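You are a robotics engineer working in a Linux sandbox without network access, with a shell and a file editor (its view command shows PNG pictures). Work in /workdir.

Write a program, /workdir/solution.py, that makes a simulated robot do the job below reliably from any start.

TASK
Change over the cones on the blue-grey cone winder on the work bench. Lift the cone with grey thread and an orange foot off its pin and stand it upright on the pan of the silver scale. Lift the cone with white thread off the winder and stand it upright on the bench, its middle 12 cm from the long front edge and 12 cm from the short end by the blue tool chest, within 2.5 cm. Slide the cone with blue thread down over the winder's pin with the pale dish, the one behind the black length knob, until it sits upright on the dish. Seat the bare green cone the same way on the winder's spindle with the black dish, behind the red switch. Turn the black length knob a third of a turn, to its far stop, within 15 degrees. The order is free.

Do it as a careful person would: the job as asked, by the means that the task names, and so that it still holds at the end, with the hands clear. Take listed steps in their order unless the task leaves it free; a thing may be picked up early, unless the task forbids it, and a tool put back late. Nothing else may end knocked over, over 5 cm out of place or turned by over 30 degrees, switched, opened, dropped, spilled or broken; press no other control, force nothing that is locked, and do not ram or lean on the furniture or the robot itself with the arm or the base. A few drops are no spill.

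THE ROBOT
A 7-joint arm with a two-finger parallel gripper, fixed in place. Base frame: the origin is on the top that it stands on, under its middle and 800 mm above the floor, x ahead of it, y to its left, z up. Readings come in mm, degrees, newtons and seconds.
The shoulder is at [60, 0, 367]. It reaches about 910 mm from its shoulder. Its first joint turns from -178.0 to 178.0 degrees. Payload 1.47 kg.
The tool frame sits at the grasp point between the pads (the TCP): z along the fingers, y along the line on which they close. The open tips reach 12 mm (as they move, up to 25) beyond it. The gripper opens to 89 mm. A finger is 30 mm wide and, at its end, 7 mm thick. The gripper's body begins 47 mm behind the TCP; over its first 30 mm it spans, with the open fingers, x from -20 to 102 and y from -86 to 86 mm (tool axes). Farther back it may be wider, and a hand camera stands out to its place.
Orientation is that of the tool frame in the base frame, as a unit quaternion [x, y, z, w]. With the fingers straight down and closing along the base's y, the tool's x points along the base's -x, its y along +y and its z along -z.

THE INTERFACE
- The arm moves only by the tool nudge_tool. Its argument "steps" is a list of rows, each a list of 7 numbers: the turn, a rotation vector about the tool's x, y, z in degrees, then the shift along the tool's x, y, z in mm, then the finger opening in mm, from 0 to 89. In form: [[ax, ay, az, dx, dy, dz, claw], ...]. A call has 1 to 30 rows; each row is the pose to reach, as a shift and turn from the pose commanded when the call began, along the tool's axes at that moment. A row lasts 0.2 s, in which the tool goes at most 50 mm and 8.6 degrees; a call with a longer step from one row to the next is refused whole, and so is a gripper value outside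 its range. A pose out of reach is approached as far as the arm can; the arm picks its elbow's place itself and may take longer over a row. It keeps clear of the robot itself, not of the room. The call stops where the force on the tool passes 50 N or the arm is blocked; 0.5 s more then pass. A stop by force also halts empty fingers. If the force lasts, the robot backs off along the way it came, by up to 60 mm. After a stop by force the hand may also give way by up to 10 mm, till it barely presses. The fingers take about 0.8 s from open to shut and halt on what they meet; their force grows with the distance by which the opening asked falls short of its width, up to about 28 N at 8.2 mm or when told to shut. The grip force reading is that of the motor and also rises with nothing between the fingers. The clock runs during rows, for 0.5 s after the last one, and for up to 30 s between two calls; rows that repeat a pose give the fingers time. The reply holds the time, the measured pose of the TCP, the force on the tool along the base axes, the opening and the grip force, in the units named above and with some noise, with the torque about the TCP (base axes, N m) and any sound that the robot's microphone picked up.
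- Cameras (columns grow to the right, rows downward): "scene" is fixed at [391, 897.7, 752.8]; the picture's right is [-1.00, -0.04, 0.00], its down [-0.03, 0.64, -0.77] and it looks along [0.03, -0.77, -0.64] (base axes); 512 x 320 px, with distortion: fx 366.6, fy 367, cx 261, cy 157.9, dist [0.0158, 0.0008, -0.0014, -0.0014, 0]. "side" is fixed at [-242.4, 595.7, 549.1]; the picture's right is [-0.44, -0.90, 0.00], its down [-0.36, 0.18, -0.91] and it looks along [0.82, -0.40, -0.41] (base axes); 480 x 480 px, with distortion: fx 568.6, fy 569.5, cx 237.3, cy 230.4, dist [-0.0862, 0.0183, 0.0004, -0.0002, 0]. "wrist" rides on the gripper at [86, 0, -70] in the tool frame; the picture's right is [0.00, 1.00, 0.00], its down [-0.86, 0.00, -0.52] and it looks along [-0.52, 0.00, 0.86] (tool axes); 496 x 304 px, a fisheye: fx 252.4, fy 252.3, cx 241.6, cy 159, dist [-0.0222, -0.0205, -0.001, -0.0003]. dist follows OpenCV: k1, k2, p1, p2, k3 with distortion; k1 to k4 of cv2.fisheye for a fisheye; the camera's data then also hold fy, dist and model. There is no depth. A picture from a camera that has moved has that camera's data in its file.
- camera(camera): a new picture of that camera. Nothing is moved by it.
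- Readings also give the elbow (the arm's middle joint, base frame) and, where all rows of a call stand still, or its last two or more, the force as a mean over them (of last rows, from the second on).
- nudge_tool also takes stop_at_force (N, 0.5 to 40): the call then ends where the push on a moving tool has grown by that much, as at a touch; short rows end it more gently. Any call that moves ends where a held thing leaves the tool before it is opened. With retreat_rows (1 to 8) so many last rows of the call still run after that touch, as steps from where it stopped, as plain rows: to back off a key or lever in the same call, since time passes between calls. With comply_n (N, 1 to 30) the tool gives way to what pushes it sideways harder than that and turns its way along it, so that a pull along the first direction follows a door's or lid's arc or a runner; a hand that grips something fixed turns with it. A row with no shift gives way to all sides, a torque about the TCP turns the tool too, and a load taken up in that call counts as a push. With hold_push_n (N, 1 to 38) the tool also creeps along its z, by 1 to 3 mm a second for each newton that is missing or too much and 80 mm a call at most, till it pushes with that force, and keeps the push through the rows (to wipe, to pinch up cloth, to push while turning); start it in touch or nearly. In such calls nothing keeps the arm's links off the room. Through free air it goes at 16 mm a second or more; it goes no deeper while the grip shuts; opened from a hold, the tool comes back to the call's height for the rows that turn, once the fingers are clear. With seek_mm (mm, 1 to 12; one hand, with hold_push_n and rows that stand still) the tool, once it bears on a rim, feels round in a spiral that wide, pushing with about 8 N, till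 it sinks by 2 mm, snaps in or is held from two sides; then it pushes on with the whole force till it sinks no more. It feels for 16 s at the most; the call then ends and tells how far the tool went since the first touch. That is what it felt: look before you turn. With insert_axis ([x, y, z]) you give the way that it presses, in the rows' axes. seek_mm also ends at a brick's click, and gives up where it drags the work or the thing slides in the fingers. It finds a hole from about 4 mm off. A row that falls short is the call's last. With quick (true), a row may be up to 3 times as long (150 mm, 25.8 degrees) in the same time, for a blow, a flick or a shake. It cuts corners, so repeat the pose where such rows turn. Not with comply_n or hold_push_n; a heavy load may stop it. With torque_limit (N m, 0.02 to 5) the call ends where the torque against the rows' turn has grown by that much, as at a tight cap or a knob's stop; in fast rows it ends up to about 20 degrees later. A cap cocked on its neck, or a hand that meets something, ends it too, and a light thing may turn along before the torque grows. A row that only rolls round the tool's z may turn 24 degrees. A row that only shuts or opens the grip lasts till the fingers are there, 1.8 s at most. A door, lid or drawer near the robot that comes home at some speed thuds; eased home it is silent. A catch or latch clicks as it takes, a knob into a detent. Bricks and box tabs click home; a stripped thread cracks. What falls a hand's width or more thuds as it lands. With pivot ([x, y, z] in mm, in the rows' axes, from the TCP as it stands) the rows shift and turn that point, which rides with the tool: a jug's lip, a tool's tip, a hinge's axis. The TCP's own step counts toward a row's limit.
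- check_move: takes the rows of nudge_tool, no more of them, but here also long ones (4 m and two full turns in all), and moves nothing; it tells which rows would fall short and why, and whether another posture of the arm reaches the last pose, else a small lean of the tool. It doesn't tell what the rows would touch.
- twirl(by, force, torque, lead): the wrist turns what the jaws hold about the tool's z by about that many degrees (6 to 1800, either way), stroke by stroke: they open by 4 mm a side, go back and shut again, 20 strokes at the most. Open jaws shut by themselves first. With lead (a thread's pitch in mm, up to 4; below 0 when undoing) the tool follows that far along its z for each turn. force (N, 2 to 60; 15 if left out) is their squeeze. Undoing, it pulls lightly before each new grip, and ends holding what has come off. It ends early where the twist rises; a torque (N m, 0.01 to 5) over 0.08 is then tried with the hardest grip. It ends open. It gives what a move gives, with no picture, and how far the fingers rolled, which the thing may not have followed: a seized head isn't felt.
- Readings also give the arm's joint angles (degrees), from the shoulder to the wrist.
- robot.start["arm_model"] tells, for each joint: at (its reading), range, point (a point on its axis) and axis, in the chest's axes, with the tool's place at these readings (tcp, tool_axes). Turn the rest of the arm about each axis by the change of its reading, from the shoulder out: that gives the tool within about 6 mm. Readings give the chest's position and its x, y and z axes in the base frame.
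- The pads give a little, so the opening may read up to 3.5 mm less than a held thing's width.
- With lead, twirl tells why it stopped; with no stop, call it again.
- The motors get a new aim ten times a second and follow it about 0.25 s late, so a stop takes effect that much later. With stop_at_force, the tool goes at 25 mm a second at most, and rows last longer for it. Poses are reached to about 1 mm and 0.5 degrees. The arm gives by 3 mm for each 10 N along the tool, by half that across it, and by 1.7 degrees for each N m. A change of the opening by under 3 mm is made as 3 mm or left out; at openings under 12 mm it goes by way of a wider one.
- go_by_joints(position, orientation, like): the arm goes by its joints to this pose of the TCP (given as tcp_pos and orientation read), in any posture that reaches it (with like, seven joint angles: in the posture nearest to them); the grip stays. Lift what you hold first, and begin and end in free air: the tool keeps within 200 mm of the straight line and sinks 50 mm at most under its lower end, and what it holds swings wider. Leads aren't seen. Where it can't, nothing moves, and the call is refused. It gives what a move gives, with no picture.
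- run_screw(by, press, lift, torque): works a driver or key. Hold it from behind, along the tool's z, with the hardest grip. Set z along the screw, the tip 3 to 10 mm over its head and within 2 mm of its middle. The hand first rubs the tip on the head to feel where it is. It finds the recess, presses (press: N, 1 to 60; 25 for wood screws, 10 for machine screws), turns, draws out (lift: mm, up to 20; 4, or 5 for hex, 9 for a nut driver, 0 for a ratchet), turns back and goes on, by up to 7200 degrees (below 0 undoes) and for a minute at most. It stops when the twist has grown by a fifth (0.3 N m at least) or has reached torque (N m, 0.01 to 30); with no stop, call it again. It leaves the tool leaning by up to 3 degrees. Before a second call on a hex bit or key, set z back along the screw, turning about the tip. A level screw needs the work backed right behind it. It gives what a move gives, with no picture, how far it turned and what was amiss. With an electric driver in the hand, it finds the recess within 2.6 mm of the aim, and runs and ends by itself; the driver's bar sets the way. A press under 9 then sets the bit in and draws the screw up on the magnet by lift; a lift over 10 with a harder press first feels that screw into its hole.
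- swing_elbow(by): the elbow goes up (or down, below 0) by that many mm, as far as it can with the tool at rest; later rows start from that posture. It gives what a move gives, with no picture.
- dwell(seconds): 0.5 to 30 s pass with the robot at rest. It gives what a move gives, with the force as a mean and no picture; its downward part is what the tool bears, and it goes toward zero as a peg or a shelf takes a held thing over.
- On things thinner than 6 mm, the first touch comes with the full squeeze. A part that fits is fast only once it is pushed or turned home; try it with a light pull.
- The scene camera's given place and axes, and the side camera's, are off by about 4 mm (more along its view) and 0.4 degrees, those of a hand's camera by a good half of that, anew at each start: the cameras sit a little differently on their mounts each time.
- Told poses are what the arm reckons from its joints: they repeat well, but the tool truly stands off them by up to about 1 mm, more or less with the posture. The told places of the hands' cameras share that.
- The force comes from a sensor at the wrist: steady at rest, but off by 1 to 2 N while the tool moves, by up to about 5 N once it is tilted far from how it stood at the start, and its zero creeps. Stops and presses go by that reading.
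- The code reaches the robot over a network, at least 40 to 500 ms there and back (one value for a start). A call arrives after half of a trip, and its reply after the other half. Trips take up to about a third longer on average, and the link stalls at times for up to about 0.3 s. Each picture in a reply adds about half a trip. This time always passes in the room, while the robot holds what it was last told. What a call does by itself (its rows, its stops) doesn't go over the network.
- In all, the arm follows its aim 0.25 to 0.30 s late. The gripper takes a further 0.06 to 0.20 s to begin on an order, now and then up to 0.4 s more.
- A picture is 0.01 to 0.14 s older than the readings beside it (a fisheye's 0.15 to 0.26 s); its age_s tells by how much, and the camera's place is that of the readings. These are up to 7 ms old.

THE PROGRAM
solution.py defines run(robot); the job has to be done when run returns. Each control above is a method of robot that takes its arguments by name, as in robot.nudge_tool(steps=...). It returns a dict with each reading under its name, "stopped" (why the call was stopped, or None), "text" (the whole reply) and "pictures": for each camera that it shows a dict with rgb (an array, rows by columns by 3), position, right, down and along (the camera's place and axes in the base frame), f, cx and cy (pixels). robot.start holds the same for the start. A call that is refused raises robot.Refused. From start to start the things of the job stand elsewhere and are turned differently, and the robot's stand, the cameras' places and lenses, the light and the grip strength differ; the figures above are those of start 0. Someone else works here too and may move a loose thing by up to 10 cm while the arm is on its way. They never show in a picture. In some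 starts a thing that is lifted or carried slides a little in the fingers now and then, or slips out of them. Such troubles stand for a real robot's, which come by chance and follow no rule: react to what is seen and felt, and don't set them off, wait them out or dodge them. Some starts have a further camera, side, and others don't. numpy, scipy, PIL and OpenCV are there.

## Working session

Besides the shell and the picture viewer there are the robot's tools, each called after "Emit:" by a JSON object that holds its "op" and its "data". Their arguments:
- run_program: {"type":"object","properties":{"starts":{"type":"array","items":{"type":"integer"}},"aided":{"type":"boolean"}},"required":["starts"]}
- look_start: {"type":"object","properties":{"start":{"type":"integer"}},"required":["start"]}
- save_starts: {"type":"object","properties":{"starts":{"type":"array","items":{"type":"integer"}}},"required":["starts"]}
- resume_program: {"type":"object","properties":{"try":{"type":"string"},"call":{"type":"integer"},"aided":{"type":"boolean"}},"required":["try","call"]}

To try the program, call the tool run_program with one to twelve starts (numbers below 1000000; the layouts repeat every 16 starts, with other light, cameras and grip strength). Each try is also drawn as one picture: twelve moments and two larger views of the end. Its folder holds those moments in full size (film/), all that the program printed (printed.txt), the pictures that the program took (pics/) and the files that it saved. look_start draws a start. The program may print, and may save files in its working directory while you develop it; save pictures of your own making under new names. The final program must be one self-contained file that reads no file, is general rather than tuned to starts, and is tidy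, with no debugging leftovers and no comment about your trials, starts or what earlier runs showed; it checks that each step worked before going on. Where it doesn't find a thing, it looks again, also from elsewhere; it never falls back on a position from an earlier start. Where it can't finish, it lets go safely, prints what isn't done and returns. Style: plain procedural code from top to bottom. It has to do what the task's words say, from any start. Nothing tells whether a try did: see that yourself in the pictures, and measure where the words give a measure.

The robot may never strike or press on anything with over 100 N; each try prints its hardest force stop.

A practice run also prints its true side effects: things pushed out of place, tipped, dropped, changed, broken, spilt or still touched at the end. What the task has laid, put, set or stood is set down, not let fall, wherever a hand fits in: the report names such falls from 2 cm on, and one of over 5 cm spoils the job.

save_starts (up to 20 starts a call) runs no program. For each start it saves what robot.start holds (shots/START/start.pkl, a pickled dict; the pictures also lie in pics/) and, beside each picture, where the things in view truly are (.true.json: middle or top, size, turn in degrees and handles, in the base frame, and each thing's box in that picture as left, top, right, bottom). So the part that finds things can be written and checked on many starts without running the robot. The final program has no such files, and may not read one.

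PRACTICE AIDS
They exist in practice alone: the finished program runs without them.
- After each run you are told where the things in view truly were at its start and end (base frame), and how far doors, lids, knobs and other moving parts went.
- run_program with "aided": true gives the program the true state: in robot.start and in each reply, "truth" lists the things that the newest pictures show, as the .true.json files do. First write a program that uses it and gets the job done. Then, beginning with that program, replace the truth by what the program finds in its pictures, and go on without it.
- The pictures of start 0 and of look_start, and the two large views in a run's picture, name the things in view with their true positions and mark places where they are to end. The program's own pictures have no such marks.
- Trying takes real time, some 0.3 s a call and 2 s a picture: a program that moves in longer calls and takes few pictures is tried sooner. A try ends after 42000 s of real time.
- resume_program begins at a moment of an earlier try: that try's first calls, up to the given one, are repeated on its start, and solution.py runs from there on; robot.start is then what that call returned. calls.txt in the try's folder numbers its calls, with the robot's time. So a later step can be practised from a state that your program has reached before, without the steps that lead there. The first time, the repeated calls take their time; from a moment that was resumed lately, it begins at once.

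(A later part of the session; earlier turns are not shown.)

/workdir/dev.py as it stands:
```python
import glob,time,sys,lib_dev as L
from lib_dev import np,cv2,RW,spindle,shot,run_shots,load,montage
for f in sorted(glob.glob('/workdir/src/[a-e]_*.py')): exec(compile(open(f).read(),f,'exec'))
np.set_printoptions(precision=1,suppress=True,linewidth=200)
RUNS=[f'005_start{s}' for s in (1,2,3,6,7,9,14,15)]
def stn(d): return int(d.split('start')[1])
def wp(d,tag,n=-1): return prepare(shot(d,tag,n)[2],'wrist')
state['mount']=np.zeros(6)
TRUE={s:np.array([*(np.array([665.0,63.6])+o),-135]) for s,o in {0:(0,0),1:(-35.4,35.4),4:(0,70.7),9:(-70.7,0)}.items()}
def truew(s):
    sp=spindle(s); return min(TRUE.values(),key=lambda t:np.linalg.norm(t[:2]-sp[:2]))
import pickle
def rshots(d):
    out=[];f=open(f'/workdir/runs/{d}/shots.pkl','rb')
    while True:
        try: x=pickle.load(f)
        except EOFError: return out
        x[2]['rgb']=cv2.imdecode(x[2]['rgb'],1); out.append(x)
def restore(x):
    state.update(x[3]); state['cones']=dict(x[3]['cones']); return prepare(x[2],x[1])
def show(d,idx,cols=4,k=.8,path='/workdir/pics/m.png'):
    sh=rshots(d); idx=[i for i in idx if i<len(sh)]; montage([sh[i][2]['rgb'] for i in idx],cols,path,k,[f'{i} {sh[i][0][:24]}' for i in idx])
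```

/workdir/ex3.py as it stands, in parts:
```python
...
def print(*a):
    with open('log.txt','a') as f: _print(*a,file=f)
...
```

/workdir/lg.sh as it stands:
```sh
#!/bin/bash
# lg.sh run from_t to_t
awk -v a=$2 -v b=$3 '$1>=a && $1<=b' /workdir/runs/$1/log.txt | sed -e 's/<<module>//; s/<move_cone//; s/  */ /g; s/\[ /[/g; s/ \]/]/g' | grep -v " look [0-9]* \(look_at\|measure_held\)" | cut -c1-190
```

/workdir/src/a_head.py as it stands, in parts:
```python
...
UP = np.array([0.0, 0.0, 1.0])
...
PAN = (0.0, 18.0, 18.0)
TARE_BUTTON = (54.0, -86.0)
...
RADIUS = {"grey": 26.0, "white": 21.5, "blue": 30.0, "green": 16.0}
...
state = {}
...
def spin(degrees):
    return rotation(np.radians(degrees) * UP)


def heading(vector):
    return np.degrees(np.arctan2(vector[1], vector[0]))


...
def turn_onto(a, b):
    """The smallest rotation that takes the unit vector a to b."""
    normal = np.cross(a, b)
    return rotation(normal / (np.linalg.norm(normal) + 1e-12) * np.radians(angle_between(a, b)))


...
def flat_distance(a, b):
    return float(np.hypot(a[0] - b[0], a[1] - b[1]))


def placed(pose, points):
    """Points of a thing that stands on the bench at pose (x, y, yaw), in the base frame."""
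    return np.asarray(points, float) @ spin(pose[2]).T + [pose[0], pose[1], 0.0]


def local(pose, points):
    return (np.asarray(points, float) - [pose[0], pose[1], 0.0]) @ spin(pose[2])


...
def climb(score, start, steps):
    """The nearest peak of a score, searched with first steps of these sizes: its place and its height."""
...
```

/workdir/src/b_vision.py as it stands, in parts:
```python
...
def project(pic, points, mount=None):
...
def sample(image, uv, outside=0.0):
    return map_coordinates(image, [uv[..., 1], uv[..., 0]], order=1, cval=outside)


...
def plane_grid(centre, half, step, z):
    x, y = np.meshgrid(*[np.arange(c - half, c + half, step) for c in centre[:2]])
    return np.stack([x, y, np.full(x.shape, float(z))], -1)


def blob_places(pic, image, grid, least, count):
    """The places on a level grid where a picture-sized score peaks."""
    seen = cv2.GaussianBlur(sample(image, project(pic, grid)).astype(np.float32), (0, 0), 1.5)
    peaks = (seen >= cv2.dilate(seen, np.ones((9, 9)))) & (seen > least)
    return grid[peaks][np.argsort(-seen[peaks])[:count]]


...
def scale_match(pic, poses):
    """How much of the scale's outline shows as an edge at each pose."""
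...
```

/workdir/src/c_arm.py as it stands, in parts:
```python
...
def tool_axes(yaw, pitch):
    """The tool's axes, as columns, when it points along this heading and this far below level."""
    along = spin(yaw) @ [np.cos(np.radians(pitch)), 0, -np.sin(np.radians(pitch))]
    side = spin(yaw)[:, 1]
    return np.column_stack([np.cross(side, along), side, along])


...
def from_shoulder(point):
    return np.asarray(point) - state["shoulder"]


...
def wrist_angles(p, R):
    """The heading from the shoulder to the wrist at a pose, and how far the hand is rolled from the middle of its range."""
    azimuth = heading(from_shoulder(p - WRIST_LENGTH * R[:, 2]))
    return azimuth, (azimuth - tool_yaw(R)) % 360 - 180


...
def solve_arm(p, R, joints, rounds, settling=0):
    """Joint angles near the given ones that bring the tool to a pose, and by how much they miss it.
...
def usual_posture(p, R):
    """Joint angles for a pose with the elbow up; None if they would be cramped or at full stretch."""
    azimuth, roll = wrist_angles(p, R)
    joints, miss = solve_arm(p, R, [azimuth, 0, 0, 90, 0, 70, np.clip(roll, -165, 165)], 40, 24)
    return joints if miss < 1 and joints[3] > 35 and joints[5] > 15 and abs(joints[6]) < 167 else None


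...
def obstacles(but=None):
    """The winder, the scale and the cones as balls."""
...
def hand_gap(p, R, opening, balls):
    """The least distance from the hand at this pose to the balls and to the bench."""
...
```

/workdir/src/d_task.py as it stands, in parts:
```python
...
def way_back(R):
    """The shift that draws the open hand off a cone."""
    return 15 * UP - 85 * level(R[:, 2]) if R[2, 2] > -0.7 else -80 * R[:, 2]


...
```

View /workdir/runs/009_start110/film.png

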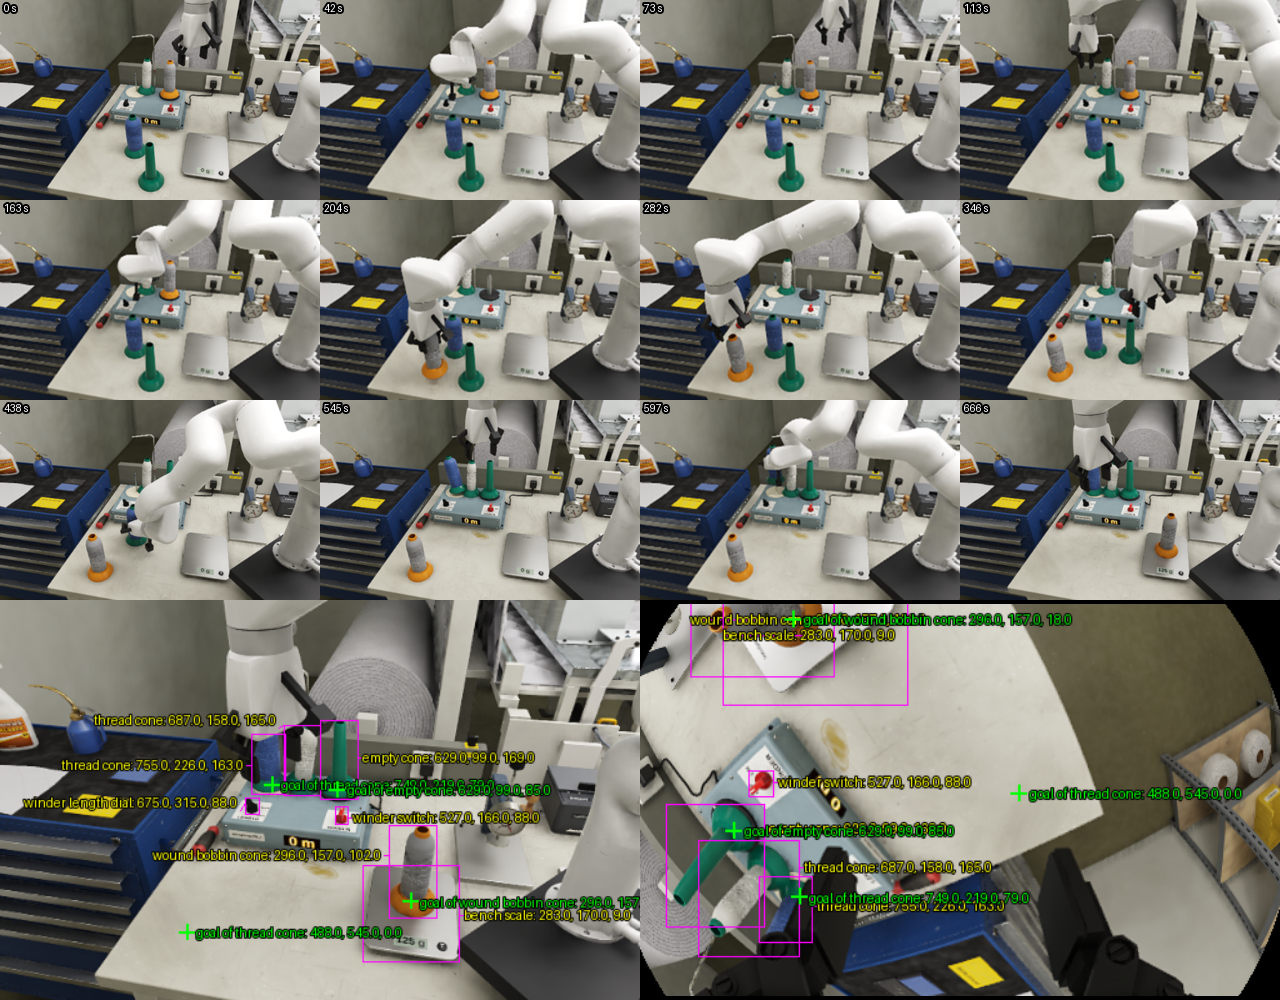

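```bash
cd /workdir && ./lg.sh 009_start110 0 56 | cut -c1-170 | grep -v "plan_route\|#"; cat > t12.py <<'E'
exec(open('dev.py').read())
d='009_start110'
S=rshots(d)
print([ (i,s[0][:14]) for i,s in enumerate(S)][:16])
show(d,[0,1,2,3,12,14],cols=3,k=1)
E
python3 t12.py
```

```text
 0.0 spot_winder [624.1 92.2 -138.5] (0.3s)
 14.8 spot_winder [627.4 98.8 -135.5] (0.2s)
 14.8 measure_winder True [630.1 98.8 -135.1] [1.1 2.5 1.5 0. -0.1 0.2] (0.1s)
 14.8 find_scale [-114.5 -68.1 0.] -103.9 (0.5s)
 14.8 find_bench_edge 135.1 534.1 (0.1s)
 14.8 find_bench_edge 44.9 333.3 (0.1s)
 14.8 find_cone ('grey', 3, [0.06, 0.9, 0.91], '[0.9 -0.6 85.] tilt 0.0 ERR [0.1 -0.4 0.] true tilt 0') (1.3s)
 14.8 find_cone ('green', 3, [0.37, 0.79, 0.8], '[10.9 -441.8 0.] tilt 0.0 ERR [0.3 -1.2 0.] true tilt 0') (0.9s)
 14.8 find_cone ('blue', 3, [0.78, 0.78, 0.79], '[-84.7 -314.7 0.] tilt 0.0 ERR [0.8 -0.7 0.] true tilt 0') (1.2s)
 14.8 find_cone ('white', 3, [0.42, 0.56, 0.58], None) (1.9s)
 25.3 find_cone ('white', 3, [0.34, 0.36, 0.38], None) (1.2s)
 30.6 find_cone ('white', 3, [0.6, 0.84, 0.84], '[-120.3 16. 80.2] tilt 3.6 ERR [-2. -0.8 2.] true tilt 4') (2.0s)
 30.6 next_step white (0.0s)
 30.6 next_step white (0.0s)
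 30.6 best_pose yaw -44 pitch 37 z 180 open 69 gap 4.6 (0.3s)
 36.4 find_cone ('white', 1, [0.65, 0.75, 0.88], '[-122.2 17.8 78.4] tilt 4.2 ERR [0.5 -1.6 0.2] true tilt 4') (0.1s)
 36.4 find_cone ('white', 1, [0.65, 0.87, 0.88], '[-122.2 18.5 78.1] tilt 4.2 ERR [1. -2. -0.1] true tilt 4') (0.7s)
 36.4 best_pose yaw -49 pitch 38 z 178 open 69 gap 3.0 (0.3s)
 41.4 find_cone ('white', 1, [0.74, 0.91, 0.91], '[-122.8 18. 78.7] tilt 3.0 ERR [0.4 0.7 0.5] true tilt 4') (0.9s)
 41.4 find_cone ('white', 1, [0.9, 0.91, 0.91], '[-123. 17.2 79.1] tilt 3.9 ERR [-0.3 0.1 0.9] true tilt 4') (0.9s)
 41.4 find_cone ('white', 2, [0.5, 0.76, 0.84], None) (1.1s)
 41.4 TROUBLE the white cone is not where it was
 41.4 next_step white (0.0s)
 53.2 find_cone ('white', 2, [0.61, 0.76, 0.85], '[-120.6 18.3 76.6] tilt 3.6 ERR [1.7 -2.2 -1.6] true tilt 4') (0.3s)
 53.2 next_step white (0.0s)
 53.2 best_pose yaw -49 pitch 38 z 176 open 69 gap 0.8 (0.3s)
[(0, 'look_from<find'), (1, 'look_from<find'), (2, 'look_from<find'), (3, 'look_from<surv'), (4, 'look_from<surv'), (5, 'look_at_cone<a'), (6, 'look_at_cone<a'), (7, 'look_at_cone<a'), (8, 'look_at_cone<a'), (9, 'look_from<sear'), (10, 'look_from<sear'), (11, 'look_at_cone<a'), (12, 'look_at_cone<a'), (13, 'look_at_cone<a'), (14, 'look_at_cone<a'), (15, 'look_from<sear')]
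```

View /workdir/pics/m.png

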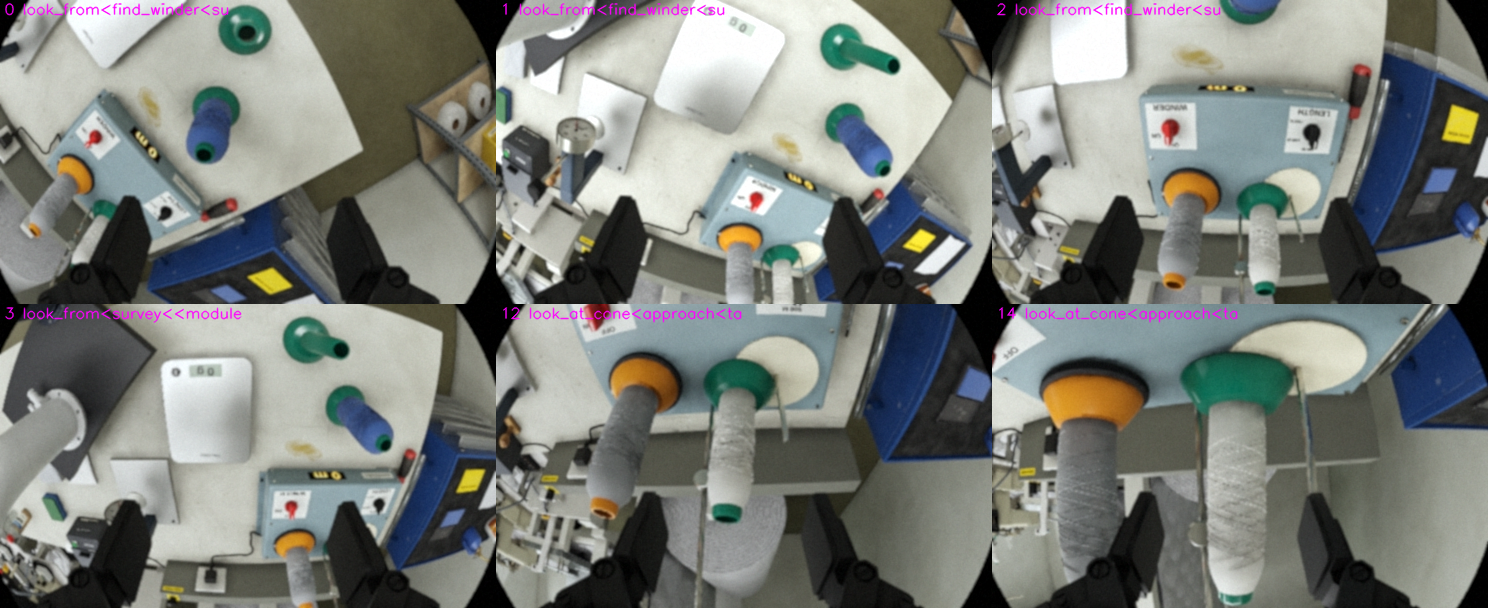

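```bash
cd /workdir && cat > t14.py <<'E'
exec(open('dev.py').read())
from multiprocessing import Pool
def cands(pic):
    spots = cv2.morphologyEx(pic["grey"], cv2.MORPH_BLACKHAT, np.ones((17, 17))) * pic["open"]
    grid = plane_grid(pic["position"], 600, 3, PAN[2])
    display = np.array([(x, y, PAN[2]) for x in range(-24, 25, 4) for y in range(-92, -75, 4)], float)
    pan = np.array([(x, y, PAN[2]) for x in range(-70, 71, 14) for y in (-65, -55, -45, 60, 70, 80)], float)
    out=[]
    for spot in blob_places(pic, spots, grid, 35, 60):
        poses = [(*(spot - spin(yaw) @ [*TARE_BUTTON, 0])[:2], yaw) for yaw in range(-180, 180, 2)]
        scores = scale_match(pic, poses)
        if scores.max() < 0.5: continue
        start = np.array(poses[np.argmax(scores)])
        pose, match = climb(lambda pose: scale_match(pic, [pose])[0], start, [2, 2, 1])
        digits, metal = [sample(spots, project(pic, placed(pose, part))) for part in (display, pan)]
        uv=project(pic,placed(pose,pan)); ch=np.array([sample(c,uv) for c in pic['channels']])
        if match>.55: out.append((pose,match,np.percentile(digits,90),np.median(metal),np.percentile(metal,85),np.percentile(ch.mean(0),15)/np.percentile(pic['grey'],90),np.percentile(np.ptp(ch,axis=0)/(ch.max(0)+1),85)))
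    return out
def job(d):
    S=rshots(d);res=[]
    w=S[4][3]['winder'];m=S[4][3]['mount']
    for i,x in enumerate(S):
        if not x[0].startswith('look_from'): continue
        pic=restore(x);state['winder']=w;state['mount']=m
        for pose,*f in cands(pic):
            l=local(w,np.r_[pose[:2],0]); ok=np.hypot(l[0]-194.5,l[1]+295)<12 and abs(pose[2]+135)<5
            res.append((d,i,x[0][10:16],ok,l[:2],pose[2],*f))
    return res
if __name__=='__main__':
    with Pool(8) as P: R=sum(P.map(job,[d[5:] for d in sorted(glob.glob('runs/00[789]_*'))]),[])
    pickle.dump(R,open('/tmp/sc.pkl','wb'))
    np.set_printoptions(precision=2)
    for ok in (True,False):
        A=np.array([r[6:] for r in R if r[3]==ok]); print(ok,len(A)); print(np.percentile(A,[0,5,50,95,100],axis=0))
    for r in R:
        if not r[3] and r[6]>.6 and r[7]>25 and r[8]<12: print(r[0],r[1],r[2],r[4].round(),round(r[5]),np.array(r[6:]))
    from collections import Counter
    print(Counter((r[2],r[1] if r[2]=='find_w' else -1) for r in R if r[3]))
E
nproc; time python3 t14.py
```

```text
2
True 77
[[  0.74  35.61   0.1    1.63   0.52   0.03]
 [  0.8   74.6    0.24   2.02   0.57   0.03]
 [  0.87  98.33   0.93   5.96   0.66   0.05]
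 [  0.91 115.69   3.19  22.33   0.77   0.12]
 [  0.92 120.43   3.73  27.04   1.     0.48]]
False 348
[[  0.55   0.19   1.07   3.37   0.14   0.05]
 [  0.55   7.21   2.51   7.4    0.17   0.06]
 [  0.58  57.52   7.75  44.16   0.47   0.16]
 [  0.64 121.57  45.56  99.58   0.8    0.71]
 [  0.7  175.78  86.53 134.33   0.91   0.81]]
007_start0 2 find_w [-146.   81.] 135 [ 0.63 78.95  4.65 14.42  0.47  0.17]
007_start0 42 search [-227. -314.] -132 [  0.63 116.98   9.8   94.33   0.32   0.72]
007_start0 57 inspec [ 372. -109.] 133 [ 0.61 89.39 11.25 28.04  0.77  0.06]
007_start10 2 find_w [-146.   82.] 135 [ 0.6  75.75  4.66 12.37  0.46  0.17]
007_start13 2 find_w [ 394. -110.] -48 [  0.64 110.07   7.74  30.27   0.84   0.06]
007_start14 2 find_w [-242.  -40.] -136 [ 0.64 53.79  5.6  49.33  0.6   0.12]
007_start2 50 inspec [ 392. -110.] -47 [  0.67 100.42  11.31  27.39   0.77   0.06]
007_start4 46 inspec [ 379. -107.] 137 [ 0.62 87.55  9.48 29.22  0.78  0.05]
007_start4 46 inspec [ 403. -108.] -47 [ 0.66 87.64  8.03 24.22  0.8   0.05]
007_start7 2 find_w [ 373. -108.] 135 [ 0.61 81.46  8.54 28.46  0.7   0.06]
007_start8 2 find_w [-145.   82.] 134 [ 0.62 99.62  2.46 15.16  0.52  0.13]
008_start100 2 find_w [-253.  -42.] 57 [ 0.6  35.64  4.68 38.38  0.62  0.14]
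008_start101 0 find_w [  30. -242.] 44 [ 0.6  50.25  3.52 36.14  0.53  0.11]
008_start101 0 find_w [  4. -76.] -135 [ 0.63 72.55  4.25 38.38  0.58  0.14]
008_start102 0 find_w [ -2. -77.] -132 [ 0.63 90.44  3.89 44.63  0.53  0.15]
008_start103 2 find_w [ 391. -113.] -51 [  0.62 101.17   7.41  33.68   0.71   0.05]
008_start103 47 inspec [ 393. -159.] -49 [  0.61 104.08  11.43  26.04   0.73   0.07]
008_start106 2 find_w [ 368. -107.] 138 [  0.6  106.85   6.15  40.39   0.76   0.22]
008_start106 2 find_w [-147.   83.] 133 [ 0.62 85.94  3.58 13.38  0.49  0.25]
008_start107 9 search [270. 257.] -44 [ 0.63 54.77  6.49 72.47  0.34  0.17]
008_start109 0 find_w [  3. -79.] -133 [ 0.61 55.43  3.29 40.73  0.5   0.14]
008_start110 1 find_w [-116.  -70.] -105 [ 0.61 78.18  2.8  12.22  0.68  0.14]
009_start1 0 find_w [  3. -77.] -136 [  0.61 103.8    5.16  33.18   0.56   0.15]
009_start109 0 find_w [  3. -78.] -133 [ 0.61 65.26  4.15 43.13  0.51  0.13]
009_start109 57 inspec [ 394. -111.] -48 [  0.65 117.05   7.63  31.12   0.87   0.07]
009_start110 1 find_w [-114.  -68.] -104 [ 0.61 88.97  3.21 12.27  0.68  0.14]
009_start110 80 search [266. 245.] 145 [ 0.6  97.89  6.75 59.58  0.21  0.23]
009_start12 32 search [647. 213.] -140 [ 0.63 88.56  6.64 75.9   0.32  0.08]
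009_start12 33 search [-156. -229.] 123 [ 0.69 35.72 10.51 34.37  0.47  0.5 ]
009_start12 61 inspec [-236.   61.] -133 [ 0.63 32.76  1.62 15.41  0.16  0.45]
009_start2 0 find_w [  3. -76.] -135 [ 0.62 91.65  5.29 37.8   0.56  0.15]
009_start2 10 search [644. 215.] -135 [  0.7  104.35   4.42  55.53   0.41   0.08]
009_start2 10 search [260. 234.] 136 [  0.63 120.74   5.5   51.3    0.2    0.17]
009_start2 10 search [639. 205.] -146 [ 0.6  87.87  7.32 73.87  0.27  0.07]
009_start2 59 inspec [-368. -839.] 46 [ 0.65 41.63  6.45 27.88  0.42  0.32]
009_start3 0 find_w [  28. -239.] 45 [ 0.62 45.08  5.63 51.89  0.63  0.07]
009_start3 2 find_w [-149.   83.] 133 [  0.63 123.05   7.77  20.77   0.36   0.4 ]
009_start9 47 search [371. -84.] 48 [  0.63 175.78   6.55  56.53   0.58   0.1 ]
Counter({('find_w', 1): 31, ('inspec', -1): 31, ('search', -1): 14, ('survey', -1): 1})
real	1m17.289s
user	2m25.638s
sys	0m1.237s
```

```bash
cd /workdir && grep -n "TROUBLE\|find_cone ('blue'\|next_step" runs/009_start1/log.txt | tail -32 | cut -c1-150 | head -16; echo; ./lg.sh 009_start2 60 356 | grep "TROUBLE\|find_cone ('white\|find_cone ('grey\|next_step\|travel<p\|take<_\|measure_held\|swing" | cut -c1-190 | head -70
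```

```text
90: 73.8    find_cone ('blue', 1, [0.79, 0.82], '[ -91.  -350.9    0. ] tilt 0.0 ERR [-9.3  3.4  0. ] true tilt 0') (0.1s)
116:103.2    next_step green (0.0s)
139:117.9    find_cone ('blue', 1, [0.25, 0.25, 0.25], None) (0.2s)
160:144.4    next_step blue (0.0s)
165:148.6    find_cone ('blue', 1, [0.92, 0.93], '[ -97.  -341.1    0. ] tilt 0.0 ERR [1.8 0.7 0. ] true tilt 0') (0.1s)
167:148.6    find_cone ('blue', 1, [0.92, 0.93], '[ -97.  -341.1    0. ] tilt 0.0 ERR [1.9 0.7 0. ] true tilt 0') (0.1s)
172:152.7    find_cone ('blue', 1, [0.92, 0.93], '[ -96.6 -341.8    0. ] tilt 0.0 ERR [1.1 0.9 0. ] true tilt 0') (0.1s)
174:152.7    find_cone ('blue', 1, [0.92, 0.93], '[ -96.6 -342.1    0. ] tilt 0.0 ERR [0.8 1.1 0. ] true tilt 0') (0.1s)
175:152.7    find_cone ('blue', 2, [0.93, 0.93], '[ -96.7 -341.7    0. ] tilt 0.0 ERR [1.3 0.9 0. ] true tilt 0') (0.2s)
195:177.7 TROUBLE TEST: blue tipped at [-146. -297.  122.]
196:177.7    next_step blue (0.0s)
203:184.2    find_cone ('blue', 2, [0.89, 0.89, 0.89], '[-210.9 -324.9   46. ] tilt 96.7 ERR [ 0.9 -1.6  2.2] true tilt 97') (0.9s)
204:184.2    next_step blue (0.0s)
206:184.2 TROUBLE there is no room to take the blue cone
207:184.2    next_step blue (0.0s)
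209:184.2 TROUBLE there is no room to take the blue cone

 63.8 find_cone ('white', 1, [0.88, 0.9], '[-170.1 0.9 79.] tilt 0.0 ERR [0.8 -2.3 0.] true tilt 0') (0.1s)
 63.8 find_cone ('white', 1, [0.88, 0.9], '[-170.1 0.9 79.] tilt 0.0 ERR [0.8 -2.3 0.] true tilt 0') (0.1s)
 68.2 find_cone ('white', 1, [0.91, 0.92], '[-170.3 1.2 79.] tilt 0.0 ERR [1.2 -2.4 0.] true tilt 0') (0.1s)
 68.2 find_cone ('white', 1, [0.91, 0.92], '[-170.2 1.2 79.] tilt 0.0 ERR [1.2 -2.4 0.] true tilt 0') (0.1s)
 68.2 find_cone ('white', 2, [0.91, 0.91], '[-170.2 1.2 79.] tilt 0.0 ERR [1.2 -2.4 0.] true tilt 0') (0.2s)
 75.6 #40 take<_run_code n 9 [-169.4 0.3 168.8] yaw -21 pitch 35 F [-0.2, -0.1, 0.1] w 68.4 q [34 47 -14 89 -84 28 -60] 
 75.6 find_cone ('grey', 1, [0.76, 0.76], '[132.6 -132.3 46.] tilt 98.2 ERR [5.4 -8.9 -0.] true tilt 97') (0.1s)
 75.6 #42 look 17 take<_run_code
 83.6 measure_held ([0.93, 0.93], '[73.9 -0. 51.2] pitch 35.0 foot [-168.8 -0.4 159.2] tilt 0.1 ERR [0.1 -0.2 0.2] true tilt 0') (0.1s)
 87.6 measure_held ([0.97], '[73.9 -0. 52.1] pitch 35.0 foot [-159.9 -22.3 204.3] tilt 9.7 ERR [0.9 0.5 -0.9] true tilt 10') (0.1s)
 90.2 measure_held ([0.98], '[74.5 -0. 51.8] pitch 35.0 foot [-132.5 -82.2 206.3] tilt 10.1 ERR [-0.1 -0.5 -1.] true tilt 10') (0.1s)
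 94.6 #50 travel<put<put n 11 [-213.6 -413. 126.4] yaw -16 pitch 35 F [-0.3, 0.1, 0.0] w 0.0 q [64 58 3 74 -69 63 -55] stopped in row 11: the held thing left the tool; the command
 94.6 TROUBLE the white cone slipped out of the fingers
 98.9 next_step white (0.0s)
105.5 find_cone ('white', 2, [0.78, 0.78, 0.78], '[-271.5 -303.5 46.] tilt 100.0 ERR [1. -3.5 -0.5] true tilt 99') (0.9s)
105.5 next_step green (0.0s)
121.9 #64 take<_run_code n 9 [36.5 -424.4 127.2] yaw 19 pitch 90 F [0.0, 0.1, 0.0] w 57.6 q [33 18 23 134 -14 31 -132] 
121.9 find_cone ('grey', 1, [0.0], None) (0.0s)
121.9 find_cone ('white', 1, [0.8, 0.81], '[-270.1 -297.9 46.] tilt 100.0 ERR [4. -8.3 -0.5] true tilt 99') (0.1s)
121.9 #66 look 28 take<_run_code
127.7 measure_held ([0.9, 0.91], '[-1.7 -0. 133.6] pitch 90.0 foot [34.5 -422.8 32.7] tilt 0.1 ERR [1. 0.2 -5.3] true tilt 0') (0.1s)
132.5 #70 travel<put<put n 13 [0.2 -1.1 358.1] yaw -28 pitch 90 F [-0.3, 0.5, -0.3] w 32.8 q [5 20 6 86 -2 74 -141] 
132.5 measure_held ([0.96], '[-0.2 -0. 126.2] pitch 90.0 foot [-0.4 -1. 231.9] tilt 0.3 ERR [-0.1 0.2 1.9] true tilt 0') (0.1s)
143.7 measure_held ([0.96], '[-0.5 -0. 124.6] pitch 90.0 foot [-0.6 -0.6 88.3] tilt 0.2 ERR [-0.5 -0.1 3.3] true tilt 0') (0.1s)
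148.0 next_step blue (0.0s)
165.1 #87 take<_run_code n 9 [-93. -367.2 90.5] yaw 10 pitch 28 F [0.0, -0.1, 0.0] w 85.6 q [48 39 14 122 -121 58 -24] 
165.1 find_cone ('grey', 1, [-0.81], None) (0.0s)
165.1 find_cone ('white', 1, [0.8, 0.81], '[-269.9 -297.9 46.] tilt 100.0 ERR [3.8 -8.1 -0.5] true tilt 99') (0.1s)
165.1 #89 look 38 take<_run_code
171.3 measure_held ([0.93, 0.95], '[79.9 -0. 43.9] pitch 28.0 foot [-94.3 -367. 37.1] tilt 0.2 ERR [-0.4 0.4 0.1] true tilt 0') (0.1s)
175.3 #93 travel<put<put n 9 [-125.2 -96.6 296.7] yaw -20 pitch 18 F [-0.2, 0.0, -2.2] w 58.8 q [34 23 4 113 -102 55 -46] 
175.3 measure_held ([0.96], '[80.8 -0. 43.1] pitch 28.0 foot [-132. -82.2 206.5] tilt 9.9 ERR [-0.4 -0.3 -1.7] true tilt 10') (0.1s)
178.2 measure_held ([0.96], '[80.7 -0. 44.3] pitch 28.0 foot [-160. -20.2 205.2] tilt 10.1 ERR [1.1 -0.4 -1.1] true tilt 10') (0.1s)
189.5 measure_held ([0.96], '[81.2 -0. 43.5] pitch 28.0 foot [-169.5 0.5 78.] tilt 0.4 ERR [-0.1 0. -1.] true tilt 0') (0.1s)
193.7 next_step grey (0.0s)
197.9 find_cone ('grey', 1, [0.9, 0.92], '[130.4 -142.2 46.] tilt 98.2 ERR [-1.2 -1.2 -0.] true tilt 97') (0.1s)
197.9 find_cone ('grey', 1, [0.9, 0.92], '[130.5 -142.1 46.] tilt 98.2 ERR [-1.4 -1.4 -0.] true tilt 97') (0.1s)
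212.4 #109 take<_run_code n 8 [149.6 -57.3 47.8] yaw 122 pitch 70 F [-0.4, -0.2, -0.1] w 77.2 q [-5 28 7 136 57 20 2] 
212.4 find_cone ('white', 1, [0.8, 0.81], '[-270. -298.3 46.] tilt 100.0 ERR [3.6 -8.8 -0.5] true tilt 99') (0.1s)
223.7 #113 travel<park n 10 [7.9 -301.4 149.5] yaw 158 pitch 90 F [-0.2, 0.2, -1.8] w 52.8 q [24 17 17 129 -8 35 69] 
227.8 #114 travel<park n 15 [-33.7 -314.2 122.8] yaw 158 pitch 5 F [-0.2, 0.2, -1.4] w 52.8 q [75 49 -4 113 -84 84 162] 
234.4 find_cone ('grey', 1, [0.93, 0.93], '[-39.5 -297. 0.] tilt 0.0 ERR [2.2 -1. 0.] true tilt 0') (0.1s)
234.4 next_step grey (0.0s)
238.0 #119 swing_over<travel<approach n 8 [1.1 -391.8 319.1] yaw 158 pitch 5 F [-0.1, -0.3, -0.4] w 78.0 q [81 20 2 122 -76 96 143] 
241.8 #120 swing_over<travel<approach n 15 [1.2 -392.4 450.5] yaw 158 pitch 90 F [-0.3, 0.0, -0.4] w 78.0 q [62 -1 -10 98 0 83 74] 
246.9 #121 swing_over<travel<approach n 0 [5.2 -337.2 450.1] yaw 3 pitch 90 F [-0.6, -0.2, -0.4] w 78.0 q [56 -2 -10 99 0 83 -137] 
248.8 find_cone ('grey', 1, [0.9, 0.9], '[-37.8 -297.9 0.] tilt 0.0 ERR [0.4 -1.5 0.] true tilt 0') (0.1s)
248.8 find_cone ('grey', 1, [0.9, 0.9], '[-37.8 -298. 0.] tilt 0.0 ERR [0.3 -1.5 0.] true tilt 0') (0.1s)
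252.4 find_cone ('grey', 1, [0.89, 0.89], '[-37.8 -298.6 0.] tilt 0.0 ERR [-0.1 -1. 0.] true tilt 0') (0.1s)
252.4 find_cone ('grey', 1, [0.88, 0.89], '[-37.8 -298.8 0.] tilt 0.0 ERR [-0.2 -1. 0.] true tilt 0') (0.1s)
252.4 find_cone ('grey', 2, [0.89, 0.89], '[-37.7 -298.5 0.] tilt 0.0 ERR [-0. -1.2 0.] true tilt 0') (0.2s)
259.5 #129 take<_run_code n 9 [-37.6 -298.9 128.4] yaw 3 pitch 90 F [-0.1, 0.2, -0.3] w 78.0 q [50 26 -9 119 7 36 -147] 
259.5 find_cone ('white', 1, [0.8, 0.81], '[-270.1 -297.9 46.] tilt 100.0 ERR [4. -8.3 -0.5] true tilt 99') (0.1s)
259.5 #131 look 53 take<_run_code
265.6 measure_held ([0.92, 0.94], '[-0.4 -0. 127.3] pitch 90.0 foot [-37.1 -298.9 38.8] tilt 0.2 ERR [-0.6 -0.2 0.8] true tilt 0') (0.1s)
268.7 #135 travel<put<put n 7 [143.4 -280.1 200.8] yaw -3 pitch 90 F [-0.3, 0.0, -0.4] w 4.4 q [47 -14 -11 155 -4 39 -138] stopped in row 6: the held thing left the tool; the commande
268.7 TROUBLE the grey cone slipped out of the fingers
272.8 next_step white (0.0s)
272.8 TROUBLE there is no room to take the white cone
272.8 next_step white (0.0s)
272.8 TROUBLE there is no room to take the white cone
272.8 next_step knob (0.0s)
307.8 next_step grey (0.0s)
308.8 #151 swing_over<travel<look_from n 1 [-144.8 -159.4 319.9] yaw -46 pitch 90 F [-0.1, -0.2, -0.2] w 29.6 q [39 36 -15 68 9 76 -110] 
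311.2 #152 swing_over<travel<look_from n 7 [1.1 -206.1 450.4] yaw -45 pitch 90 F [-0.2, -0.1, -0.1] w 29.6 q [44 2 -14 94 0 84 -105] 
317.3 #153 swing_over<travel<look_from n 0 [253.8 -172.8 450.1] yaw 34 pitch 90 F [-0.1, -0.2, 0.1] w 29.6 q [9 -40 0 131 0 89 155] 
317.3 TROUBLE there is no clear way for the hand
317.3 next_step grey (0.0s)
318.3 #154 swing_over<travel<look_from n 1 [253.6 -172.7 450.1] yaw 34 pitch 90 F [-0.3, -0.1, -0.1] w 29.6 q [9 -40 0 131 0 89 155] 
319.3 #155 swing_over<travel<look_from n 1 [252.4 -172.3 449.6] yaw 34 pitch 90 F [-0.4, -0.4, -0.2] w 29.6 q [9 -40 0 131 0 89 155] 
```

View /workdir/runs/009_start2/film.png

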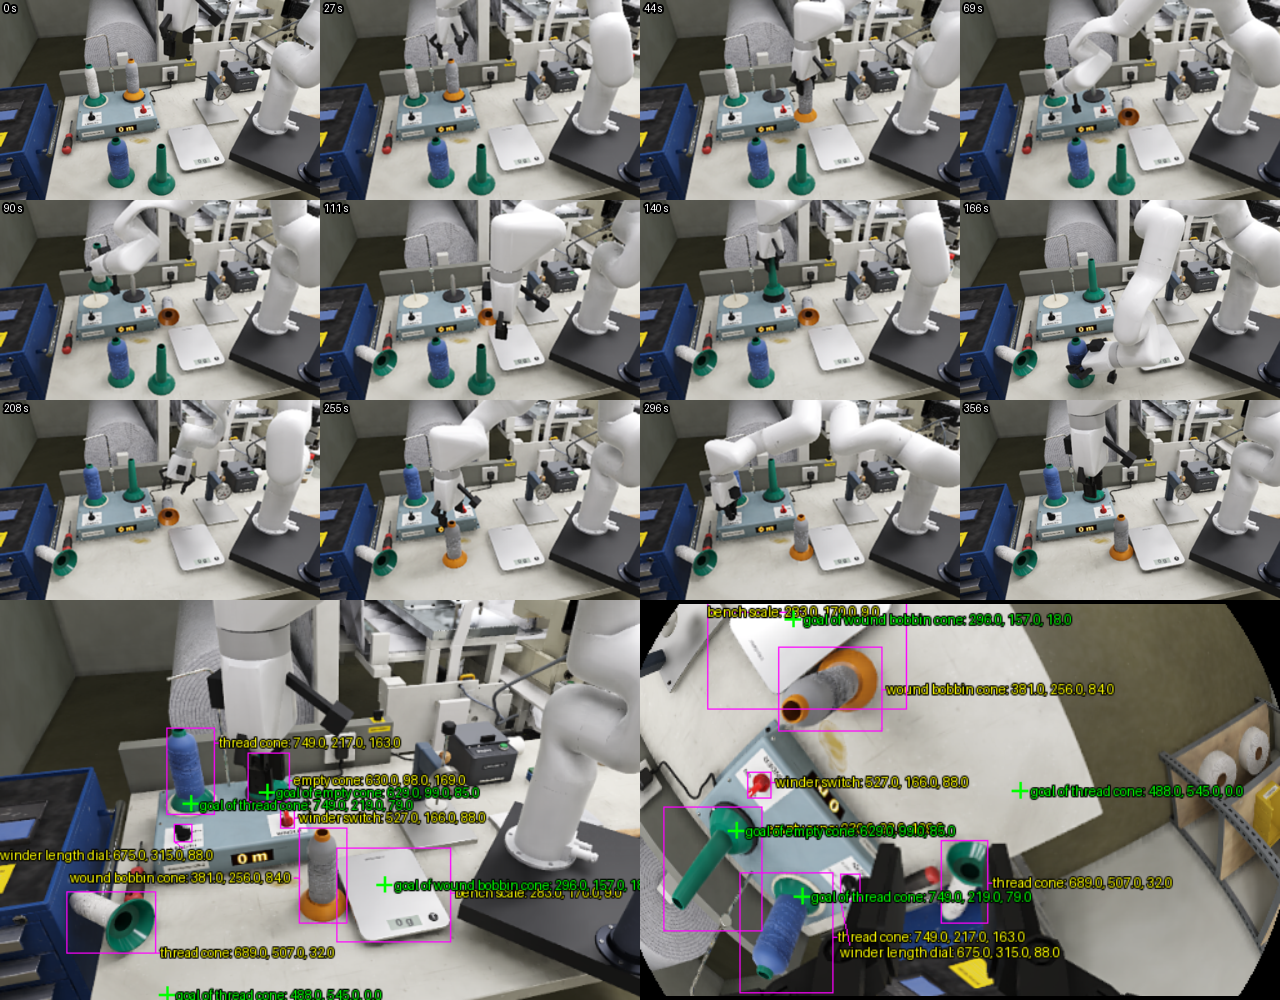

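```bash
cd /workdir && cat > t12.py <<'E'
exec(open('dev.py').read())
for d,kind in (('009_start1','blue'),('009_start2','white')):
    S=rshots(d); x=S[-1]; restore(x)
    foot,axis=state['cones'][kind]; print(d,local(state['winder'],foot),axis@spin(state['winder'][2]),'reach',flat_distance(foot+90*axis,state['shoulder']), 'out',heading(from_shoulder(foot)),'axis',heading(axis))
    balls=obstacles(kind)
    for pitch in (-45,-30,-10,5,20,35,50,130,145,160,175,190,210,225):
        row=[]
        for roll in (-45,-30,-15,0,15,30,45):
            best='  .  '
            for height in (85,100,120):
                R=turn_onto(UP,axis)@tool_axes(heading(axis)+180*(pitch>90)+roll,pitch)
                p=foot+height*axis-14*R[:,2]
                gap=min(hand_gap(p+t*way_back(R),R,2*RADIUS[kind]+15,balls) for t in (0,.15,.35,.6,1))
                az,rl=wrist_angles(p,R); j,miss=solve_arm(p,R,[az,0,0,90,0,70,np.clip(rl,-165,165)],40,24)
                ok=usual_posture(p,R) is not None and usual_posture(p+way_back(R),R) is not None
                best='%3.0f%s'%(gap,'OK' if ok else ('r ' if miss>1 else 'j '))
                if ok and gap>-3: break
            row.append(best)
        print('%4d'%pitch,' '.join(row))
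E
python3 t12.py; cat t10.py; cat mock.py
```

```text
009_start1 [-210.9 -324.9   46. ] [-0.9 -0.4 -0.1] reach 767.640770203438 out 44.25308438046901 axis 69.0510405546308
 -45 -40j  -38j  -29j  -21j    1OK  -1OK  -8r 
 -30 -44j  -43j  -26OK  -1OK  -1OK   3r   -5r 
 -10 -26r  -15r   10r   23r   17r    7r   -1r 
   5 -29r  -16r   15r   26r   15r    4r   -4r 
  20  -6r    0r   11r   23r   11r    2r   -6r 
  35  -8r   -1r    9r   20r    9r   -1r   -8r 
  50 -10r   -2r    7r   18r    7r   -2r  -10r 
 130 -13r  -15r  -14r  -12r  -14r  -15r  -13r 
 145  -8r   -1r    9r   20r    9r   -1r   -8r 
 160  -6r    2r   11r   23r   11r    2r   -6r 
 175  -4r    4r   15r   26r   15r    4r   -4r 
 190 -12r  -11r   10r   23r   17r    7r   -1r 
 210 -44OK -43OK -26OK  -1OK  -1OK   3r   -5r 
 225 -40j  -38j  -29j  -21j    1OK  -1OK  -8r 
009_start2 [-271.5 -303.5   46. ] [-0.7  0.7 -0.2] reach 811.0907248068249 out 42.657999475148884 axis -0.38590382596994227
 -45 -10r   -5r    2r   11r    2j   -5j  -10j 
 -30  -8r   -3r    5r   13r   11OK  -3j  -21j 
 -10  -6r    1r    9r   18r    9r    1r   -6r 
   5  -8r   -2r    5r   14r    5r   -2r  -28r 
  20 -10r   -5r    3r   11r    3r   -5r  -10r 
  35 -11r   -6r    1r    9r    1r   -6r  -11r 
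  50 -13r   -7r   -0r    9r   -0r   -7r  -13r 
 130 -27r  -29r  -28r  -26r  -28r  -29r  -27r 
 145 -11r   -6r    1r    8r    1r   -6r  -11r 
 160 -10r   -5r    3r   11r    3r   -5r  -10r 
 175  -8r   -2r    5r   14r    5r   -2r  -28r 
 190  -6r    1r    9r   18r    9r    1r   -6r 
 210  -8r   -3r    5r   13r   11OK  -3r  -21j 
 225 -10r   -5r    2r   11r    2j   -5j  -10j 
exec(open('mock.py').read())
rng=np.random.default_rng(int(sys.argv[1]))
for n in range(int(sys.argv[2])):
    s=int(rng.integers(16)); setup(s); kind=rng.choice(['grey','white','green','green','blue','white'])
    for k in ORDER[:ORDER.index(kind)]: state['cones'][k]=(goal(k),UP)
    while True:
        f=on_winder(rng.uniform(-290,260),rng.uniform(-490,-30),0); z=support_height(f); f[2]=z+46
        sl=np.arctan((FOOT_RADIUS-RADIUS[kind])/145); a=spin(rng.uniform(0,360))@[np.cos(sl),0,-np.sin(sl)]
        tip=W(f+168*a)
        if support_height(f+150*a)==z and ball_gap(cone_balls(kind,f+3*UP,a),obstacles(kind))>0 and tip[0]>-330 and tip[1]>-530: break
    state['cones'][kind]=(f,a); M['log'].append(f'{kind} {W(f).round()} {heading(a):.0f} |')
    ok=play()
    M['log']=[x for i,x in enumerate(M['log']) if x not in M['log'][max(0,i-2):i] and not x.endswith(('/90:50','/28:28','/90:18'))]
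    report(s,ok)
exec(open('/workdir/dev.py').read())
M={'log':[],'t':0,'verbose':False}
def W(p): return local(state['winder'],p)
def setup(s):
    st=load(s); chest=np.array(st['chest position'],float); state.clear()
    state.update(robot=Robot(),arm=st['arm_model'],chest=chest,shoulder=chest+st['arm_model']['point'][1],claw=89.,held=None,mount=np.zeros(6),winder=truew(s),knob=0.,cones={},unsure=set())
    note(st); state['scale']=np.r_[on_winder(194.5,-295,0)[:2],-135]
    state['edges']=[(n,n@on_winder(0,0,0)+d) for n,d in ((spin(-135)@[0,-1,0],535),(spin(-135)@[-1,0,0],334.5))]
    for t in L.truth(s):
        if t['name'].endswith(' cone'):
            c=np.array(t['centre'],float); k={'wound bobbin cone':'grey','empty cone':'green'}.get(t['name'],'white' if c[2]>120 else 'blue')
            state['cones'][k]=(c-84*UP,UP)
            if k=='white' and t['tilt']>2: state['cones'][k]=(on_winder(-125,15,80),unit(spin(-135)@[.07,.01,1]))
    M.update(log=[],t=0,high=0,gap=99,armgap=99,swings=0,bend=99)
    p,R=view_pose(*VIEWS[2]); state.update(p=p,R=R,joints=usual_posture(p,R))
class Robot:
    class Refused(Exception): pass
    def reply(self,stop=None):
        return {'tcp_pos':state['p'],'orientation':Rotation.from_matrix(state['R']).as_quat(),'joint angles':state['joints'],'gripper_width':state['width'],'stopped':stop}
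    def nudge_tool(self,steps,stop_at_force=None,torque_limit=None):
        p0,R0=state['p'],state['R']; balls=obstacles(); stop=None
        for r in steps:
            p=p0+R0@r[3:6]; R=R0@rotation(np.radians(r[:3])); d=np.linalg.norm(p-state['p']); down=p[2]<state['p'][2]
            dt=max(.2,d/25) if stop_at_force else .2; M['t']+=dt
            j,miss=solve_arm(p,R,state['joints'],8)
            if miss>6: M['log'].append(f'short {miss:.0f} at {W(p)} q {j}'); stop='short'; break
            state.update(p=p,R=R,joints=j); M['armgap']=min(M['armgap'],arm_gap(j,balls)); M['bend']=min(M['bend'],j[5])
            if not stop_at_force and len(steps)>1 and sys._getframe(4).f_code.co_name=='travel': M['gap']=min(M['gap'],pose_gap(p,R,balls))
            if state['held']:
                f,a=held_pose(p,R); h=f[2]-support_height(f)
                if h>60 and flat_distance(f,on_winder(*PIN))>15 and flat_distance(f,on_winder(*SPINDLE))>15: M['high']+=dt
                if stop_at_force and down and h<0: stop='touch'; break
        c=steps[-1][6]; M['t']+=1
        if not state['held']:
            near=[k for k,(f,a) in state['cones'].items() if np.linalg.norm(f+100*a-state['p'])<45]
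            state['width']=c if c>0 else 2*RADIUS[near[0]] if near else 10
        if M['verbose']: print('  ',sys._getframe(3).f_code.co_name,sys._getframe(4).f_code.co_name,len(steps),W(state['p']),state['joints'].round(),stop or '')
        return self.reply(stop)
    def swing_elbow(self,by):
        state['joints']=solve_arm(state['p'],state['R'],state['joints'],40,24)[0]; M['t']+=2
        return self.reply()
    def go_by_joints(self,position,orientation,like):
        state.update(p=np.array(position),R=Rotation.from_quat(orientation).as_matrix(),joints=np.array(like)); M['t']+=4; M['swings']+=1+10*bool(state['held']); M['high']+=4*bool(state['held'])
        return self.reply()
look=lambda *a: None
measure_held=glance_round=lambda: None
without_cones=lambda *a: None
fit_cone=lambda pics,kind,foot,axis,*a:(foot,axis,1.)
def find_cone(pics,kind,c,r):
    f,a=state['cones'][kind]
    return (f,a) if a[2]<.9999 and abs(a[2]-.9975)<.001 or is_lying(a) else (np.r_[f[:2],support_height(f)],UP)
def read_knob(pic): M['knob']=M.get('knob',0)+1; return 120.*(M['knob']%2==0)
_bp=best_pose
def best_pose(c,balls):
    r=_bp(c,balls)
    if r: M['log'].append('%d/%d:%.0f'%(heading(np.cross(r[1][:,1],UP)),np.degrees(np.arcsin(np.clip(-r[1][2,2],-1,1))),min(hand_gap(r[0]+t*way_back(r[1]),r[1],r[2],balls) for t in (0,.15,.35,.6,1))))
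    return r
def play():
    tries=dict.fromkeys(ORDER,0); M['knob']=0
    while step:=next_step(tries):
        tries[step]+=1; M['log'].append(step); attempt(do_step,step)
    return all(map(is_done,ORDER))
def report(tag,ok): print(tag,ok,'t %.0f high %.1f gap %.0f arm %.0f bend %.0f swings %d'%tuple(M[k] for k in('t','high','gap','armgap','bend','swings')),' '.join(M['log']),flush=True)
```

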